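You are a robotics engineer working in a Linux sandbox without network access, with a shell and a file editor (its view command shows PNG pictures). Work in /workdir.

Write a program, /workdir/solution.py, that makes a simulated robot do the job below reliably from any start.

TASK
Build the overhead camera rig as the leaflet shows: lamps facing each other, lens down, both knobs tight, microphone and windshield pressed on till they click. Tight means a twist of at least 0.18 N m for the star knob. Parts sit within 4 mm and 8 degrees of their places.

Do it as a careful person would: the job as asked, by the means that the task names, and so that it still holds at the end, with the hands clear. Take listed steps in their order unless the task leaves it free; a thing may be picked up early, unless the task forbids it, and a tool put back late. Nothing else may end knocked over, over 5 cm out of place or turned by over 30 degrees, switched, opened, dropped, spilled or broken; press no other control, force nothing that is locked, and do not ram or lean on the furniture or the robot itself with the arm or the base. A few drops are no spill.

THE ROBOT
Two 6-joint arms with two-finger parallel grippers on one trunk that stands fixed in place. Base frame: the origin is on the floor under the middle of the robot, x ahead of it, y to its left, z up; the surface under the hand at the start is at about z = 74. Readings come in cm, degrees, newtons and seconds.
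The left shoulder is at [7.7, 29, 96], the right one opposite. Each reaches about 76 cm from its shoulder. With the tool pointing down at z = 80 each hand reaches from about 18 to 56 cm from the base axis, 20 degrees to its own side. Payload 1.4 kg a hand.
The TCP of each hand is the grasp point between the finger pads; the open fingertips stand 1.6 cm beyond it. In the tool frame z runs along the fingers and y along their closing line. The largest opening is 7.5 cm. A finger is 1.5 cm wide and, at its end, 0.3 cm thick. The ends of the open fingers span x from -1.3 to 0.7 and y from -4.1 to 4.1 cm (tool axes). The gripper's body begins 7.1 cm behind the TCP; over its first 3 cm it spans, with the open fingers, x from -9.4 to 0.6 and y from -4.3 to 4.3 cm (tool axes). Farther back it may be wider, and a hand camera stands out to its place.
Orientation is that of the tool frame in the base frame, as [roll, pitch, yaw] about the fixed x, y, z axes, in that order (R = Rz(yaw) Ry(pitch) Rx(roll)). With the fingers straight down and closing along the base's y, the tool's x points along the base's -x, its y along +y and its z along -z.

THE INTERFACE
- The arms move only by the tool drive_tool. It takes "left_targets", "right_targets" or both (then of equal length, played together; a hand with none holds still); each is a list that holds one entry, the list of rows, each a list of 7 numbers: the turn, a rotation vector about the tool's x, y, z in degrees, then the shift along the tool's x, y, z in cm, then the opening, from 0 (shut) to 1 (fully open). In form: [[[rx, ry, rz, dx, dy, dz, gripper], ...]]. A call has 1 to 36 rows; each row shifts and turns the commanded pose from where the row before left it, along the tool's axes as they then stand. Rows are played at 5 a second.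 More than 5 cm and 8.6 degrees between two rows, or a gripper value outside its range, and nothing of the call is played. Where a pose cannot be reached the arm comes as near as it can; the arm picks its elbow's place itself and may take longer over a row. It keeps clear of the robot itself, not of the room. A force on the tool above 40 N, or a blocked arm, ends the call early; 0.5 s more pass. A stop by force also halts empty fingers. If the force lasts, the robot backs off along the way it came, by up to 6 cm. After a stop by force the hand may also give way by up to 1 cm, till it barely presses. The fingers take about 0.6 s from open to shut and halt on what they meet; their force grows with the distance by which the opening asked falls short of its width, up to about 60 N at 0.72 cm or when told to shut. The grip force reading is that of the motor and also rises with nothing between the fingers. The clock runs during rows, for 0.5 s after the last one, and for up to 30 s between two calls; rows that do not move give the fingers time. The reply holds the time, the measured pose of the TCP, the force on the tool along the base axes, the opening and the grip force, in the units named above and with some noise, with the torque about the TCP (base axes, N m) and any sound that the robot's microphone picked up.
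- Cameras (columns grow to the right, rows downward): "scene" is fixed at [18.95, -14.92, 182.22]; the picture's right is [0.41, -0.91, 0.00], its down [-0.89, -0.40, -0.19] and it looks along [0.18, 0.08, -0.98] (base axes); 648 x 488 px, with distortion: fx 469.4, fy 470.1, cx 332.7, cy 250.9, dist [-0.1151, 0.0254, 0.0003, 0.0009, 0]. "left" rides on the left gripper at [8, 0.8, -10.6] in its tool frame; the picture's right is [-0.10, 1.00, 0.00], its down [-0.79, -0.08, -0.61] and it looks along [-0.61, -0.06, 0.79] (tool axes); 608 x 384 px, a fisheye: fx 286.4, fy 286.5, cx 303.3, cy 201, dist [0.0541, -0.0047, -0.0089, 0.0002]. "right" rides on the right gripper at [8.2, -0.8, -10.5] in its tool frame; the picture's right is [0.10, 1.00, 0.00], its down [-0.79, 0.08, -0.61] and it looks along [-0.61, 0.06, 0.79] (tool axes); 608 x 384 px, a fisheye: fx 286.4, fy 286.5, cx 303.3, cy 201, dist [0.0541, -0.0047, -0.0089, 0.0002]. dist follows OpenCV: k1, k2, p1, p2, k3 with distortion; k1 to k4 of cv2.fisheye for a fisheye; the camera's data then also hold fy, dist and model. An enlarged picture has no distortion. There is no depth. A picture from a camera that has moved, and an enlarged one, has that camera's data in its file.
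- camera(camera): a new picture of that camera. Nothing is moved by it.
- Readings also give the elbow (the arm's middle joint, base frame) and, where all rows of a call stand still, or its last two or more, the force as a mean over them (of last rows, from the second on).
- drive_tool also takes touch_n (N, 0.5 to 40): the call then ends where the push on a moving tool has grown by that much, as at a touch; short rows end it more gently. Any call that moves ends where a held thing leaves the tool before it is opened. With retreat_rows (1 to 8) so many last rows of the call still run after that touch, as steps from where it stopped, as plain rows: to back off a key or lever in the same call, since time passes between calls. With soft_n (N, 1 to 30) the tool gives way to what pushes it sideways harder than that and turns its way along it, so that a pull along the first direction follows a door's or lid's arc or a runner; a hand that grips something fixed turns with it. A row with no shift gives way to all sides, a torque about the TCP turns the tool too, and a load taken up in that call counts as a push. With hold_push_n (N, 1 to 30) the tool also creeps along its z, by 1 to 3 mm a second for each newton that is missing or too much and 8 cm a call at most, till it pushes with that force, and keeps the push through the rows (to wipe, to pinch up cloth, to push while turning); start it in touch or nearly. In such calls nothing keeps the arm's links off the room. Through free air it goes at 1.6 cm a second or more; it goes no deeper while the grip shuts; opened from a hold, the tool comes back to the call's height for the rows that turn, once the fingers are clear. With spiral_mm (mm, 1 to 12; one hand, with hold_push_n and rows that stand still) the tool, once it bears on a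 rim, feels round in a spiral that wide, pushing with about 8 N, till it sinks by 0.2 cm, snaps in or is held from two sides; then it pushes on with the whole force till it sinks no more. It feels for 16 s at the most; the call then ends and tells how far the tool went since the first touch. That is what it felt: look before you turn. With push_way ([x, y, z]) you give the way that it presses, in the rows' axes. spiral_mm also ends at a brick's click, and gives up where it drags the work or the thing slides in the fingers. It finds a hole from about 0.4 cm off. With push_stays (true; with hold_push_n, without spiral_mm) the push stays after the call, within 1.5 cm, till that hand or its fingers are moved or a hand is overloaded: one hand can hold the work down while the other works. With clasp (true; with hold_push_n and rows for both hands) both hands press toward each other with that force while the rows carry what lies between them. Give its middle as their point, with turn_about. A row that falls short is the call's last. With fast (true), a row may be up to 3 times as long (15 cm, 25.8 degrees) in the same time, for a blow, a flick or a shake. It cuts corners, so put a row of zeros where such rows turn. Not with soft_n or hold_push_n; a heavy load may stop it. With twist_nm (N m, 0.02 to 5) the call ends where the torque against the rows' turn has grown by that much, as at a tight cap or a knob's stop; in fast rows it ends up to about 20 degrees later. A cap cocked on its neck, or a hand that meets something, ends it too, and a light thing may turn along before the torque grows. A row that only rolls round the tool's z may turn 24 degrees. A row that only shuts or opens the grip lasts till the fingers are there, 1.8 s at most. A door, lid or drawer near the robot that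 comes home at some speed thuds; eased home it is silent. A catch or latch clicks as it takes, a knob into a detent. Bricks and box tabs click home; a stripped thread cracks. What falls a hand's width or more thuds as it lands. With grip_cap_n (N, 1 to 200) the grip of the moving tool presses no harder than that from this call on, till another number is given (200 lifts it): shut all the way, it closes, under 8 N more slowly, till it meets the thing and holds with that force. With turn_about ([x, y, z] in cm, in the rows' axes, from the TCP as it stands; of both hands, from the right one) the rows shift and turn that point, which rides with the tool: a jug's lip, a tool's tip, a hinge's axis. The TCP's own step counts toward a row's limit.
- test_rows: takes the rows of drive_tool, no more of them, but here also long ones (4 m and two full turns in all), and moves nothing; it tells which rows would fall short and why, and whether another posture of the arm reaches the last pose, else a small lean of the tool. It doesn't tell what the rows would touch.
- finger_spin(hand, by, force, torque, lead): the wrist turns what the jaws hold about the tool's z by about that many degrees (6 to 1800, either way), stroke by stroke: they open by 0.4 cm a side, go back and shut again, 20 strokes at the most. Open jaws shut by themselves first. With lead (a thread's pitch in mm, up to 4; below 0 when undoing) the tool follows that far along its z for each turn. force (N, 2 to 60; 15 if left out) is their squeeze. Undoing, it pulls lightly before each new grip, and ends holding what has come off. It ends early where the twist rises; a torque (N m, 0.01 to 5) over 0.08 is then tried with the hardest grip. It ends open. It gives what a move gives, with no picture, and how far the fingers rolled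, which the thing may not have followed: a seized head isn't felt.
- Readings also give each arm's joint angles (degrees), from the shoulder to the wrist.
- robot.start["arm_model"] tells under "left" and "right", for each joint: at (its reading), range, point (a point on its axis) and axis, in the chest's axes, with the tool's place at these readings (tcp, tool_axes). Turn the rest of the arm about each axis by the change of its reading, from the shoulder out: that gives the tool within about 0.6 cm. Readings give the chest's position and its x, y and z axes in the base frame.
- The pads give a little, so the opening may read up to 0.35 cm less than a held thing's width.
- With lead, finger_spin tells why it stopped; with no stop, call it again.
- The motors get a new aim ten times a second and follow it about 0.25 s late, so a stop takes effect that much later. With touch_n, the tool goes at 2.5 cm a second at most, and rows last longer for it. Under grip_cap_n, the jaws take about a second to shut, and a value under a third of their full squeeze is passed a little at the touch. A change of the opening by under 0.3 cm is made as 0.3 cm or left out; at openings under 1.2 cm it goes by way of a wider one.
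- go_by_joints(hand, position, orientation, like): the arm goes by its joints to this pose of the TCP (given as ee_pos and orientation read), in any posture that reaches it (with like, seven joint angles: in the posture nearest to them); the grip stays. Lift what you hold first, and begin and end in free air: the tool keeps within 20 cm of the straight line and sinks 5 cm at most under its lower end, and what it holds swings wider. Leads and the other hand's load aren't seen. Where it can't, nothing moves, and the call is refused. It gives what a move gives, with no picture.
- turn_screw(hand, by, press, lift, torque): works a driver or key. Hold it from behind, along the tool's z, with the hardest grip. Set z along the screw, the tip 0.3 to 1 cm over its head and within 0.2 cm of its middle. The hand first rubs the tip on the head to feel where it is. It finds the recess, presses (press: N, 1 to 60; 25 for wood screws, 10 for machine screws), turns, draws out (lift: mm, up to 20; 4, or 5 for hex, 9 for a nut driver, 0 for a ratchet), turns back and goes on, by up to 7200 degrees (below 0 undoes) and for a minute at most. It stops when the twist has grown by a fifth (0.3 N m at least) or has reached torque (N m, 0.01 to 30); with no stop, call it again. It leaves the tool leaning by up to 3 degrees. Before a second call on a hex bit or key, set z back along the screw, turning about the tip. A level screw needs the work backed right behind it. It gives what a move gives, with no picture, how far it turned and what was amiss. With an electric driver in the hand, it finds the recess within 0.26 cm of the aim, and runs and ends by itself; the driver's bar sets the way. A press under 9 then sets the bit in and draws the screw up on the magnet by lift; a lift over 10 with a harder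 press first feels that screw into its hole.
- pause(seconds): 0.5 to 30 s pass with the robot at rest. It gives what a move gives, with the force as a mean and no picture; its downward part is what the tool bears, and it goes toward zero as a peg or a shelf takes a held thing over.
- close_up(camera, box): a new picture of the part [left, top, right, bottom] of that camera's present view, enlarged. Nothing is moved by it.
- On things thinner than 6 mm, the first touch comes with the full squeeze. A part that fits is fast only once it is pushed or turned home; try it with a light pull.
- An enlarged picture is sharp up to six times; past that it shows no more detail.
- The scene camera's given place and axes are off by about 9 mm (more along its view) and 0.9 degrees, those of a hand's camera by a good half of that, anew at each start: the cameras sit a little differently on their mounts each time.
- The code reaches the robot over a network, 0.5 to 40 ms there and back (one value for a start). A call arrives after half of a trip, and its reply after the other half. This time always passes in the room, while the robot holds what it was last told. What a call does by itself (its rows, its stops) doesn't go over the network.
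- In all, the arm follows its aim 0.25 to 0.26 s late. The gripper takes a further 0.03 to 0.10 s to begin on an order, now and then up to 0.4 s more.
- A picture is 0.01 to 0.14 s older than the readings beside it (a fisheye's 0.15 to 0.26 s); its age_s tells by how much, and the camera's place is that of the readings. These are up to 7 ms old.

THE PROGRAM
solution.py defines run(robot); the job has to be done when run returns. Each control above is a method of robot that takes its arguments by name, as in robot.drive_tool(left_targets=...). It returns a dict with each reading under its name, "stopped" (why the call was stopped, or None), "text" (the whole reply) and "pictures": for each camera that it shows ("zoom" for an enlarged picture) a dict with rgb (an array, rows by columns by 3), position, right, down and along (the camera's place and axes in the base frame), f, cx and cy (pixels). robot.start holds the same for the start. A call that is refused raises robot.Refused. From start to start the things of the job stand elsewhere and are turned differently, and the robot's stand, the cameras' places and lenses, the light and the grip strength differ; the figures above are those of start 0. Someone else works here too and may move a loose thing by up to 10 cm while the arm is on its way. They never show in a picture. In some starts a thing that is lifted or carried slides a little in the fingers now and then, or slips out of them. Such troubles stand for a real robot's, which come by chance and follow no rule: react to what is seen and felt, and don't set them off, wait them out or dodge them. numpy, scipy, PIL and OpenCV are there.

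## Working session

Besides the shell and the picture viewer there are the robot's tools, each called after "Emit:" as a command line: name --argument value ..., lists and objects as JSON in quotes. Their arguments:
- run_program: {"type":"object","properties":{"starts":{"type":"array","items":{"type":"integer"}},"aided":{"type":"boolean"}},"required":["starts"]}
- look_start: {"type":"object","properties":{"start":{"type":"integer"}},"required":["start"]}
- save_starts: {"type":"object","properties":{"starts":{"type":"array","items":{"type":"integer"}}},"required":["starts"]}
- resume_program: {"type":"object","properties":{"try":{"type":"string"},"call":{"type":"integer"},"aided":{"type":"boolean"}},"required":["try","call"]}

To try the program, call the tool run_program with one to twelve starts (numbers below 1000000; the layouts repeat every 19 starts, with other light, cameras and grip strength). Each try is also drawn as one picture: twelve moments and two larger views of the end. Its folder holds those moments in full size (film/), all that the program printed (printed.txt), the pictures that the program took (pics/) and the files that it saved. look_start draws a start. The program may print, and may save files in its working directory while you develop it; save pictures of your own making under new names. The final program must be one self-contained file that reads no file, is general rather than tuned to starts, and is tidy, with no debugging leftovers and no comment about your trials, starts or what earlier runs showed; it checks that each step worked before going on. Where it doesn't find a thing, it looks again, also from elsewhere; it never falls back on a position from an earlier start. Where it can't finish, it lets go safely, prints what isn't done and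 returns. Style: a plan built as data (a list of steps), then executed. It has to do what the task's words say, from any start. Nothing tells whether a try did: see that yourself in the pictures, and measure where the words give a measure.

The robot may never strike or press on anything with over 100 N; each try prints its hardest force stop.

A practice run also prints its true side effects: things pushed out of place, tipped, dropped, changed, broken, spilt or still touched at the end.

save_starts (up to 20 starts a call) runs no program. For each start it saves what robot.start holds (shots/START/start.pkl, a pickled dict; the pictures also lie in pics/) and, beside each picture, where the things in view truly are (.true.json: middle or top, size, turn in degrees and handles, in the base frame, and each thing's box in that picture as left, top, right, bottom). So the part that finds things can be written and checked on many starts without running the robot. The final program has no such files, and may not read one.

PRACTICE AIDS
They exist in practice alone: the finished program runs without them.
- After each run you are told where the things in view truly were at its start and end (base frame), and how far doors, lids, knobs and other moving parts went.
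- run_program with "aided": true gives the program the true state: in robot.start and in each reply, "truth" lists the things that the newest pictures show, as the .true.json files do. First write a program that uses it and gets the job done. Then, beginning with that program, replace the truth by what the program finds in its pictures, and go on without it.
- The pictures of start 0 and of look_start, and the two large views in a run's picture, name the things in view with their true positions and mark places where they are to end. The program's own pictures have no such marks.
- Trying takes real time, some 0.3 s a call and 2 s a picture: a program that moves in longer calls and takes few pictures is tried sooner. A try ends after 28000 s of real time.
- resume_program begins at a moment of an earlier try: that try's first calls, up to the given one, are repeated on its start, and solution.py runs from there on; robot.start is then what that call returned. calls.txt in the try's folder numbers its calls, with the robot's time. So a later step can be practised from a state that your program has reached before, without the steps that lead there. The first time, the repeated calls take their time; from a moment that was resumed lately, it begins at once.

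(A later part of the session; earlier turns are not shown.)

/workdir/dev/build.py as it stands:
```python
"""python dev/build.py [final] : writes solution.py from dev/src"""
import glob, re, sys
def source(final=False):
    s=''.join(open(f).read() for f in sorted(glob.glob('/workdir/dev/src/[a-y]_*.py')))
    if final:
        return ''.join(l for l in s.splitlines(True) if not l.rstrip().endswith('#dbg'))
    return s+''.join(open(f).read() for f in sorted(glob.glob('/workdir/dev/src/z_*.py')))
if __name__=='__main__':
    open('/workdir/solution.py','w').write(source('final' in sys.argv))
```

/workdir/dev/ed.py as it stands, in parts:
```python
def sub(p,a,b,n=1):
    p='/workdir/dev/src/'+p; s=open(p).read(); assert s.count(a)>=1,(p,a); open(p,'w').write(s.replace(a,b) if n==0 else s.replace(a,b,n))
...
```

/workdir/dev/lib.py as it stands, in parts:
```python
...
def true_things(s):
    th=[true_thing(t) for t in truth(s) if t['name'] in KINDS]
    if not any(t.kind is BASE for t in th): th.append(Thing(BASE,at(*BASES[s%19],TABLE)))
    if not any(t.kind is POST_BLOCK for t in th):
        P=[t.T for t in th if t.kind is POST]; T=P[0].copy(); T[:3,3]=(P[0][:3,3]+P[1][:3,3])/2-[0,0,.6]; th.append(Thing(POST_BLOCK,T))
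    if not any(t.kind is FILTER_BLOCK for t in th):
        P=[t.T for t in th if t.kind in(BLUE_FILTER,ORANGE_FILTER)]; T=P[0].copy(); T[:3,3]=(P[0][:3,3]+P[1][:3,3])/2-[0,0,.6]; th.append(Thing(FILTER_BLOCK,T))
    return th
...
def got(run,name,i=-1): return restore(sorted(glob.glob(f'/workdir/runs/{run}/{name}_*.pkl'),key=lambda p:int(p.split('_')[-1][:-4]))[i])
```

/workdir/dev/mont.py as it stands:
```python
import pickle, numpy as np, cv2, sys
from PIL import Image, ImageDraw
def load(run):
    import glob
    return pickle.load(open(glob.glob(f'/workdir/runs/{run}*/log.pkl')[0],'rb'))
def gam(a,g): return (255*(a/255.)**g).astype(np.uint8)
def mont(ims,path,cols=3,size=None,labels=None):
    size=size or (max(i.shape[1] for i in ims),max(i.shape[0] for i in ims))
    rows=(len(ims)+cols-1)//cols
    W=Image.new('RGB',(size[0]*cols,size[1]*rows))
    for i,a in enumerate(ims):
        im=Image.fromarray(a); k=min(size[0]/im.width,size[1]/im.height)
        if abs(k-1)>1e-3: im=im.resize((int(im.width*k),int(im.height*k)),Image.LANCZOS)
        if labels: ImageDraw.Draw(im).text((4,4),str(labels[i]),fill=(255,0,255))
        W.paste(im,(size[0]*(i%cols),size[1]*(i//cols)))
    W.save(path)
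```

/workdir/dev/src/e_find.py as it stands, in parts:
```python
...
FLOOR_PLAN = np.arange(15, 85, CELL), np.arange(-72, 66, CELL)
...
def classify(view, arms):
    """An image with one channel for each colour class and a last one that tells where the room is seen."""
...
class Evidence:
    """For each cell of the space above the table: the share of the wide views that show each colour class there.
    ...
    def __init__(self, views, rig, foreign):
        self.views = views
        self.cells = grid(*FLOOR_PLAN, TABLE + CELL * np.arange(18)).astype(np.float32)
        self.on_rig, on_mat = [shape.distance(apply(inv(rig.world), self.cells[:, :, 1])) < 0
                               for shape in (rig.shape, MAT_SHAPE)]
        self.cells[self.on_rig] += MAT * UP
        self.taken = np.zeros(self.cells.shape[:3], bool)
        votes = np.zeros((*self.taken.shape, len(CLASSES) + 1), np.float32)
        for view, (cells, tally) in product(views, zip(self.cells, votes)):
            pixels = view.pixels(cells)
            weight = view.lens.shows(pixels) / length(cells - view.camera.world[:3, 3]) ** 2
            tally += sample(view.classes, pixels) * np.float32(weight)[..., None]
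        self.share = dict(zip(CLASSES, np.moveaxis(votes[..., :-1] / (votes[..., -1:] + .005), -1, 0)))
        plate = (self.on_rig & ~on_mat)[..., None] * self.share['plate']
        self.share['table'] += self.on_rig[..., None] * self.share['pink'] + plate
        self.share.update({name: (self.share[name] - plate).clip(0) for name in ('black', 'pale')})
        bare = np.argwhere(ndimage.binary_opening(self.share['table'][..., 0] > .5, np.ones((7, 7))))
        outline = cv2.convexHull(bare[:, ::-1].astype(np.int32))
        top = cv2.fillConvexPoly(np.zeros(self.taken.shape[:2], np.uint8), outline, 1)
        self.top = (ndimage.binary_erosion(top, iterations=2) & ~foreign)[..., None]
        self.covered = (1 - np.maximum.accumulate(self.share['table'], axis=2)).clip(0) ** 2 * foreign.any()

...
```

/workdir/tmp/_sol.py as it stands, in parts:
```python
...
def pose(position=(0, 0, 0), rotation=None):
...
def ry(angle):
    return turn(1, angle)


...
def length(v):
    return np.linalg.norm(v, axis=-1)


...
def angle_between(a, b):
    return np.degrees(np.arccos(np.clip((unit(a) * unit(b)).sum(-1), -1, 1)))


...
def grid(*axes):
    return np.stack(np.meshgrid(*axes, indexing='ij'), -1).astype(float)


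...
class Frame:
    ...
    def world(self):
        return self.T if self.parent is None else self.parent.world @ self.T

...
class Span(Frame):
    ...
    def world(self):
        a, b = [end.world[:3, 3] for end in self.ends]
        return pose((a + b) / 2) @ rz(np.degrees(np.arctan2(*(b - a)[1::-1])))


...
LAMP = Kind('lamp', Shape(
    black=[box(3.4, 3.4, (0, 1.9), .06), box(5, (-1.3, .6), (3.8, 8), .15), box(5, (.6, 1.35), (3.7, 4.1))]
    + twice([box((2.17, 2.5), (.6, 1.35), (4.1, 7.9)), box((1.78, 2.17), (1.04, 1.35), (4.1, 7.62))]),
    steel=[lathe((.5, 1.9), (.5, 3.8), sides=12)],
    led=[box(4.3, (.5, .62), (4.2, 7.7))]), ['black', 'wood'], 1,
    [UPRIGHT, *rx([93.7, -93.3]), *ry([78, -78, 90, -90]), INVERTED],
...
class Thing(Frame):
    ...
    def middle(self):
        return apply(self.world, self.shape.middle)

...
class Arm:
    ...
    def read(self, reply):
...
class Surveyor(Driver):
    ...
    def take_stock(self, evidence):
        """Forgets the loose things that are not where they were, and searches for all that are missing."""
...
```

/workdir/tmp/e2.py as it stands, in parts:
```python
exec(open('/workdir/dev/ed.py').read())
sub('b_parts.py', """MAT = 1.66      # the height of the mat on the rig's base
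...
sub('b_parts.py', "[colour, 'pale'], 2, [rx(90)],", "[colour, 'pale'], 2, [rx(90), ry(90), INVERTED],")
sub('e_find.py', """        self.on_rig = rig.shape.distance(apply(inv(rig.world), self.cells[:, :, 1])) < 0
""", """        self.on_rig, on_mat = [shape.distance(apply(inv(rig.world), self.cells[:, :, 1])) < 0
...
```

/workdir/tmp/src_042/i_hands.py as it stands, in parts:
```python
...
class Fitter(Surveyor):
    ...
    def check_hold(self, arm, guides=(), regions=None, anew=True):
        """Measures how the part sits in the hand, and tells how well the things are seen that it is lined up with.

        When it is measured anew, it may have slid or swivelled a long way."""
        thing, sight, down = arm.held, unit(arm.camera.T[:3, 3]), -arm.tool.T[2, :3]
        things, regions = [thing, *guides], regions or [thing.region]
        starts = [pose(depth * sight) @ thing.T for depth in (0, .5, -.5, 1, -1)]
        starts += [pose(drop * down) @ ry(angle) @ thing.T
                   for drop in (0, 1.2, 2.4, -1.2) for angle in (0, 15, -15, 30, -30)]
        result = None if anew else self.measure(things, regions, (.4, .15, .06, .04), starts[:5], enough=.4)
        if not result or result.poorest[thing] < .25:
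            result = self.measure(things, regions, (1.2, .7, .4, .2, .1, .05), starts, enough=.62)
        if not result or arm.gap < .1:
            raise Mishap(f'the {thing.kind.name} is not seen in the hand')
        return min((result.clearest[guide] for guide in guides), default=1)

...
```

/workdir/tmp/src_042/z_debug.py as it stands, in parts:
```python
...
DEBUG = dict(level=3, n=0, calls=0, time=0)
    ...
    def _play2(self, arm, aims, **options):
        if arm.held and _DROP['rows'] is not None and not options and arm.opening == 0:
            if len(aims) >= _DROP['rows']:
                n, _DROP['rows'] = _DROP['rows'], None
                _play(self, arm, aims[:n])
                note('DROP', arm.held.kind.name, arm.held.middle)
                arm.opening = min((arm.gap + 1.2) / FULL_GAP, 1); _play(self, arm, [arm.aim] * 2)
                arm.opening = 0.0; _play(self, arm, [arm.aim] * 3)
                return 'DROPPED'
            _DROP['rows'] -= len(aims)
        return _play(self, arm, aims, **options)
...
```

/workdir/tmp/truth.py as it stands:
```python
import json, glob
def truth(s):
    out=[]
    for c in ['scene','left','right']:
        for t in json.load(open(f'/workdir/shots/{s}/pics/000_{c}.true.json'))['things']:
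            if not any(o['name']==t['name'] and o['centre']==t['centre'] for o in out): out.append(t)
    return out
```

```bash
cd /workdir && dev/st 042_start1016 520 612 "lookout" | cut -c1-200 | head -40; echo; dev/st 042_start306 608 705 "lookout|   at |^.*sink" | cut -c1-200 | head -40;  echo; dev/st 042_start307 445 485 "lookout" | cut -c1-200 | head -30
```

```text
523 measure post [.9 .87 .] .88 moved [-.04 -.04 .02 .11 .08 .61] left [.06 -.04 .04 .25 -.07 -.17]
525 shut 1.92 for 2
526 DROP post [43.09 26.78 87.04]
528 MISHAP the arm was stopped: DROPPED
529 best pose 2.74
535 measure post [.78 .86] .34 moved [-1.84 -.14 -1.1 -.6 7.68 -.58] left [.04 -.37 -.01 .15 -.09 -.02] right [. .02 .09 .02 .03 -.08]
537 blocked [-2.73 18.98 -15.31] [-3. 1.3 2.9]
537 MISHAP the hand has met something
539 >> stopped in row 6 (left hand): the held thing left the tool; the commanded pose is now the measured one
549 rig .74 .63 [.19 .02 -. . . .05]
549 post block [50.85 31.82] .29
549 post [44.74 -20.02] .72
549 best pose 2.18
555 measure post [.37 .89] .26 moved [7.27 .2 3.12 1.34 -33.17 -.34] left [-.39 .05 -.02 -.08 -.35 -.09] right [.01 -.01 .11 .04 . -.07]
555 MISHAP the post is not seen in the hand
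559 measure post [.15 .89] .12 moved [-.11 .04 . .15 -.24 -3.15] right [-. -.01 .1 .04 .02 -.08]
564 measure post [.14 .87] .09 moved [-.1 -.01 . -1.12 -.47 -.04] left [-.01 -.09 .03 -.2 .13 .06] right [-.02 -. .12 .03 .06 -.07]
569 measure post [.21 .8] .1 moved [-.04 -.12 -. .62 -.01 1.93] left [.01 -.09 .03 -.2 .11 .05] right [.03 -.02 .07 .07 .05 .02]
607 rig .81 .12 [-. -. -. -. . -.05]
607 post block [47.63 30.23] .37
607 post [48.22 33.42] .38
610 measure post [.88 .8] .71 moved [. .04 -.11 -.52 .12 .13] right [.01 -.03 -.02 .05 .01 -.02]
612 measure post [.89 .81] .71 moved [. -. . -.02 .09 .11] right [. -. . . -. .]
612 leg right 11.96 width 2 lean 9.74 100.0 hold [-.88 . 7.43] via [52. -48.4 75.]

611 shut 1.92 for 2
612 best pose 1.43
613 DROP post [49.18 -5.66 91.14]
615 MISHAP the arm was stopped: DROPPED
616 relax [30.93 44.28 68.3 32.57 51.11 -42.29] [.29 .54 -1.12 1.42 -.6 .16] [-.11 -.11 -.27 .47 .08 -.12] [.12 .1 .39 -.5 -.02 .08] [.09 .09 .25]
617 best pose 2.25
623 measure post [.61 .73] .39 moved [2. -.55 -2.51 -.67 -15.7 -2.46] left [.1 -.23 .06 -.18 -.29 -.04] right [-.03 -.01 .13 -.03 .07 -.07]
629 measure post [.54 .86] .42 moved [-.06 . .04 .01 -.44 -.09] left [.05 .08 .06 -.12 .37 .09] right [-.04 .05 .11 -.02 -.1 -.19]
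629 line up .9 [-.17 .08 4.51 .5 .08 -.15] [-.14 .11 -.04 .14 -.07 -.1]
635 measure post [.51 .88] .45 moved [-.03 -. .19 .02 -.2 -.57] left [.08 -.17 -.06 .16 .14 .25] right [-.01 .05 .08 -.04 -.1 -.17]
635 line up .6 [-.02 .09 4.42 .06 -.03 .17] [-.16 -.18 .19 .01 -.05 -.86]
640 measure post [.52 .85] .44 moved [-.01 -.01 .23 . -.02 -.45] left [.04 -.04 -.02 . .01 .01] right [-.01 .01 .03 -.04 -.03 -.08]
640 line up .6 [.07 -.01 4.37 -.17 -.11 -.06] [-.05 -.05 .22 .01 -.02 -.46]
644 blocked [.29 2.29 -5.04] [-1.6 2.4 -.9]
663 blocked [-3.11 .99 5.22] [-1.7 -.5 18.5]
667 measure post [.49 .8] .39 moved [-.14 .03 -.36 .15 .43 -.59] left [-.28 .04 -.29 .08 -.49 -.09] right [-.02 .02 . -.06 -. -.06]
671 measure post [.84 .88] .38 moved [-2.09 .03 -.39 .24 .46 .42] left [-.29 .07 -.36 .19 -.43 -.22] right [-.02 -.02 -.03 -.07 .07 .]
671 line up .9 [.23 -.18 4.13 -.48 .44 -.07] [-1.97 .05 .07 -.01 .01 .49]
676 blocked [-3.48 -5.82 3.3] [-.3 -.8 17.6]
680 measure post [.73 .85] .24 moved [-1.41 -.16 .59 -.78 2.02 .79] left [-.07 -.14 -.02 -.04 .12 -.08] right [-.01 .03 .02 .02 -.01 -.03]
684 measure post [.9 .9] .36 moved [-1.47 .16 -2.19 .7 9.08 8.4] left [-.04 . .04 .01 .11 -.04] right [.01 .03 .02 .03 -.11 -.09]
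684 line up .6 [.8 .22 3.96 -1.76 -2.35 .97] [-2.83 -.3 -1.58 -.32 11.54 9.04]
686 blocked [13.49 1.18 22.49] [-1.8 -.3 16.8]
686 MISHAP the hand has met something
688 best pose inf
688 best pose inf
702 rig .8 .53 [.08 -.01 -. -. . -.18]
702 star knob [51.17 -33.68] .51
702 best pose 8.53

448 shut 1.92 for 2
449 DROP post [56.17 23.01 86.51]
451 MISHAP the arm was stopped: DROPPED
452 relax [10.97 25.12 106.81 -5.92 85.92 -9.4] [. -.91 .18 -.22 -.07 -.01] [-.05 .03 .02 .17 -.04 .04] [.04 .01 -.03 -.14 .03 -.03] [-.06 .03 -.05]
453 best pose 1.55
460 measure post [.88 .89] .44 moved [-1.04 -.06 -2.65 .18 1.61 -.17] left [. -.06 -.01 -.06 .04 .07] right [-.02 .01 .12 .01 .08 -.04]
463 blocked [17.39 50.19 -44.84] [-3.5 2.9 -1.3]
463 MISHAP the hand has met something
466 best pose inf
466 best pose inf
480 rig .81 .61 [.05 .03 -. -. . -.06]
480 best pose 2.16
```

```bash
cd /workdir && cat > tmp/e3.py <<'EOF'
exec(open('/workdir/dev/ed.py').read())
sub('e_find.py', """        self.top = (ndimage.binary_erosion(top, iterations=2) & ~foreign)[..., None]
""", """        in_reach = length(np.abs(grid(*FLOOR_PLAN)) - [6, 30]) < 72
        self.top = (ndimage.binary_erosion(top, iterations=2) & in_reach & ~foreign)[..., None]
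""")
sub('i_hands.py', """        starts += [pose(drop * down) @ ry(angle) @ thing.T
                   for drop in (0, 1.2, 2.4, -1.2) for angle in (0, 15, -15, 30, -30)]
""", """        drops = 0, 1.2, 2.4, -1.2, *np.arange(3.6, thing.shape.high[2] / 3, 1.2)
        starts += [pose(drop * down) @ ry(angle) @ thing.T for drop in drops for angle in (0, 15, -15, 30, -30)]
""")
sub('z_debug.py', "_play(self, arm, [arm.aim] * 2)", "_play(self, arm, [arm.aim] * 3)")
EOF
python tmp/e3.py; export OMP_NUM_THREADS=1; ls -d runs/03[6-8]* | tr '\n' ' '; ls runs/038_*/survey_* 2>/dev/null | wc -l
cat > dev/firsts.py <<'EOF'
"""Replays first surveys and compares with what the run found."""
exec(open('/workdir/dev/lib.py').read()); DEBUG['level']=0
for run in sys.argv[1:]:
    run=run.split('/')[-1]
    try: views=got(run,'survey',0); b=got(run,'cp',0)[0]
    except IndexError: continue
    for v in views:
        if not v.classes[...,-1].any(): seen=v.classes[...,8]>0; hidden=lambda v,a:1.-seen; v.classes=classify(v,[])
    tw=[]
    globals()['note']=lambda *a,level=1: tw.append((a[1][:4],round(float(a[4][0]),2),round(float(a[4][3]),2))) if 'twin' in a[0] else None
    old=b.scene.things; b.scene.things=[b.rig]; t0=time.time(); b.take_stock(Evidence(views,b.rig,np.False_))
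    bad=[(t.kind.name,t.middle.round(),d) for t in b.scene.things if (d:=min(round(float(length(o.middle-t.middle)+angle_between(o.world[:3,2],t.world[:3,2])/30+(t.kind is LAMP)*angle_between(o.world[:3,0],t.world[:3,0])/30),1) for o in old if o.kind is t.kind))>1]
    print(run,len(b.scene.things),bad,round(time.time()-t0),*[f'{n}:{s}/{r}' for n,s,r in tw],flush=True)
EOF
```

```text
runs/036_start170 runs/036_start171 runs/036_start172 runs/036_start173 runs/036_start175 runs/036_start176 runs/036_start180 runs/036_start182 runs/036_start183 runs/036_start184 runs/036_start187 runs/036_start188 runs/037_start180 runs/038_start180 runs/038_start190 runs/038_start192 runs/038_start193 runs/038_start196 runs/038_start197 runs/038_start198 runs/038_start199 runs/038_start200 runs/038_start203 runs/038_start204 runs/038_start205 16
```

```bash
cd /workdir && export OMP_NUM_THREADS=1; (python dev/firsts.py runs/039_start100[0-9] > tmp/r1.txt 2>&1 & python dev/firsts.py runs/039_start101* runs/040* > tmp/r2.txt 2>&1; wait); cat tmp/r1.txt tmp/r2.txt | sed -E 's/([:\/])0\./\1./g' | cut -c1-260
```

```text
(no output)
```

```bash
cd /workdir && export OMP_NUM_THREADS=1; (python dev/firsts.py runs/038_* > tmp/r1.txt 2>&1 & python dev/firsts.py runs/042_* > tmp/r2.txt 2>&1; wait); cat tmp/r1.txt tmp/r2.txt | sed -E 's/([:\/])0\./\1./g' | cut -c1-260
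```

```text
038_start180 16 [] 35 post:.35/.9 post:.32/1.18 lamp:.67/.77 lamp:.67/.71 lamp:.73/.62 lamp:.67/.77 lamp:.67/.71 star:.7/.68 star:.58/.69 star:.8/.55 star:.7/.68
038_start190 16 [] 16 lamp:.74/.89 lamp:.67/.61 lamp:.67/.61 star:.82/.66 star:.8/.38
038_start192 16 [] 20 lamp:.75/.87 lamp:.73/1.03 lamp:.73/1.03 lamp:.45/.76 star:.87/.33 star:.82/.74
038_start193 16 [] 23 lamp:.68/.73 lamp:.76/.45 lamp:.76/.45 star:.8/.47 star:.82/.42
038_start196 16 [] 19 lamp:.75/.73 lamp:.8/.56 lamp:.75/.73 star:.83/.55 star:.72/.53
038_start197 16 [] 41 lamp:.36/.84 lamp:.69/.61 lamp:.75/.52 lamp:.36/.84 lamp:.69/.61 star:.79/.44 star:.82/.77
038_start198 16 [] 18 lamp:.7/.87 lamp:.74/.45 lamp:.74/.45 star:.84/.48 star:.76/.5
038_start199 16 [] 25 lamp:.7/.55 lamp:.69/.82 lamp:.69/.82 star:.77/.73 star:.76/.3 star:.76/.3
038_start200 16 [] 21 lamp:.81/.49 lamp:.74/.47 lamp:.74/.47 star:.82/.54 star:.52/.7 star:.87/.41
038_start203 16 [] 33 lamp:.65/.63 lamp:.67/.58 lamp:.8/.68 star:.78/.75 star:.82/.67
038_start204 16 [] 21 lamp:.79/.47 lamp:.76/.77 star:.83/.4 star:.77/.98
038_start205 16 [] 22 lamp:.77/.48 lamp:.74/.92 lamp:.74/.92 star:.59/.39 star:.82/.47 star:.82/.54
042_start1016 16 [] 25 lamp:.66/.63 lamp:.73/.72 lamp:.73/.72 star:.73/.48 star:.71/.85 star:.71/.85
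042_start301 16 [] 18 lamp:.83/.55 lamp:.78/.47 star:.88/.58 star:.87/.51
042_start302 16 [('lamp', array([ 77., -26.,  78.]), 6.0)] 38 lamp:.65/.51 lamp:.68/.49 lamp:.78/.62 lamp:.65/.51 lamp:.68/.49 star:.78/.78 star:.81/.46 star:.78/.78
042_start303 16 [('lamp', array([ 70., -19.,  78.]), 5.9)] 37 lamp:.69/.59 lamp:.58/.7 lamp:.58/.7 lamp:.6/1.27 lamp:.42/1.37 star:.84/.47 star:.84/.46
042_start304 16 [('lamp', array([ 55., -18.,  78.]), 6.1)] 34 lamp:.71/.67 lamp:.72/1.12 lamp:.72/1.15 lamp:.72/1.12 lamp:.72/1.15 star:.84/.72 star:.8/.4
042_start305 16 [] 18 lamp:.71/.57 lamp:.75/.59 lamp:.71/.57 star:.8/.47 star:.83/.58 star:.8/.47
042_start306 16 [] 21 lamp:.73/.77 lamp:.72/.82 lamp:.72/.82 lamp:.4/.82 star:.85/.41 star:.81/.81
042_start307 16 [] 45 lamp:.71/.63 lamp:.62/.47 lamp:.63/.49 lamp:.62/.47 lamp:.63/.49 star:.84/.35 star:.63/.81 star:.66/.71
042_start308 16 [] 37 lamp:.43/1.96 lamp:.65/.67 lamp:.78/.7 lamp:.43/1.96 lamp:.65/.67 star:.81/.41 star:.84/.65
042_start309 16 [] 22 lamp:.76/.45 lamp:.76/.73 lamp:.76/.73 star:.58/.85 star:.78/.55 star:.8/.7
042_start310 16 [] 23 lamp:.72/.69 lamp:.75/.52 lamp:.75/.52 star:.83/.46 star:.72/.62
042_start311 16 [] 46 lamp:.39/1.34 lamp:.72/.55 lamp:.76/.54 lamp:.39/1.34 lamp:.72/.55 star:.79/.33 star:.86/.58
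```

```bash
cd /workdir && export OMP_NUM_THREADS=1; ls runs/042_start302 | grep -v -E "^s[0-9]|pkl" ; cat > tmp/t.py <<'EOF'
exec(open('/workdir/dev/lib.py').read()); DEBUG['level']=0
for s in (302,303,304,308,311,192):
    run=glob.glob(f'/workdir/runs/0[34][28]_start{s}')[0].split('/')[-1]
    b=got(run,'cp',0)[0]
    print(s,'found',[(t.world[:2,3].round(1),round(np.degrees(np.arctan2(t.world[1,0],t.world[0,0])))) for t in b.scene.things if t.kind is LAMP],'true',[(t.world[:2,3].round(1),round(np.degrees(np.arctan2(t.world[1,0],t.world[0,0])))) for t in true_things(s%19) if t.kind is LAMP])
print(sorted([(round(float(length(np.abs(t.middle[:2])-[6,30])),1),t.kind.name,s) for s in range(19) for t in true_things(s)])[-8:])
EOF
python tmp/t.py
```

```text
calls.txt
film
film.png
log.txt
pics
printed.txt
solution.py
302 found [(array([ 77.1, -25.6]), -94), (array([36. , 21.2]), 158)] true [(array([38.1, 19.9]), 156), (array([ 77.3, -28.5]), 81)]
303 found [(array([35.5, 17.3]), 178), (array([ 70.5, -18.4]), -38)] true [(array([36.3, 17.4]), 178), (array([ 71.3, -18.3]), 147)]
304 found [(array([31.7, 10.5]), -149), (array([ 55. , -17.4]), -125)] true [(array([32.7, 11.2]), -148), (array([ 56.9, -16. ]), -124)]
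308 found [(array([55.1,  4.9]), -68), (array([ 22.9, -32.9]), -42)] true [(array([56.6,  3.5]), -69), (array([ 23.4, -33.5]), -43)]
311 found [(array([ 59.6, -13.8]), 79), (array([39., 21.]), 29)] true [(array([39. , 20.7]), 28), (array([ 59.1, -14.4]), 81)]
192 found [(array([35.2, 10.1]), -107), (array([ 46.3, -60.8]), -98)] true [(array([35.7,  9.7]), -107), (array([ 46. , -61.4]), -101)]
[(64.1, 'post', 2), (64.5, 'windshield', 18), (64.7, 'post block', 2), (64.7, 'star knob', 17), (65.2, 'post', 2), (66.3, 'lamp', 18), (68.3, 'camera', 8), (71.3, 'lamp', 17)]
```

```bash
cd /workdir && sed -i 's/- \[6, 30\]) < 72/- [6, 30]) < 78/' dev/src/e_find.py && echo "{'microphone':.25,'windshield':.2,'lamp':.5,'blue filter':.12,'orange filter':.12,'post':.35,'cross bar':.2,'star knob':.35,'cradle':.25,'camera':.25}" > dev/dropcfg.txt && python dev/build.py && python dev/lint.py; df -h /workdir | tail -1
```

```text
unused local x in twice 146
unused local mirror in twice 146
unused local y in holds 310
unused local lobe in star 326
unused local point in joint_torques 505
unused local force in joint_torques 505
unused local frames in bulk 643
unused local here in camera_jacobian 658
unused local frames in edges 851
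unused local others in fit 922
unused local e in fit 922
unused local tally in __init__ 1021
unused local mean in guesses 1056
unused local within in guesses 1056
unused local around in guesses 1056
unused local ignore in distance 1176
unused local shape in standoff 1246
unused local holds in standoff 1246
unused local balls in standoff 1246
unused local chosen in rate_holds 1273
unused local seat in seat_ways 1299
unused local seat in plan_carry 1379
unused local tilts in plan_carry 1379
unused local stops in follow 1525
unused local point in rub 1607
unused local kind in all_of 1662
unused local block in candidates 1774
unused local filled in candidates 1774
unused local eye in shown_to 1835
unused local screen in shown_to 1835
unused local top in mouth_regions 1923
unused local out in straddle 1962
unused local tip in straddle 1962
unused local sight in check_hold 1982
unused local down in check_hold 1982
unused local way in withdraw 2012
unused local seat in watch_seat 2047
unused local part in foresee 2341
unused local now in shut_in 2354
unused local things in snap 2586
unused local others in snap 2586
unused local h in snap 2586
unused local first in resumed 2607
UNDEFINED trial in resumed 2607
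unused io
unused persistent_load
unused persistent_id
attrs never read {'__getstate__', '__setstate__', '__repr__'}
attrs never set {'__dict__', 'USUAL', 'STRAY', 'PRIOR'}
lines 2649 >120: 15 >130: 13
/dev/vda        252G   19G   63G  24% /
```

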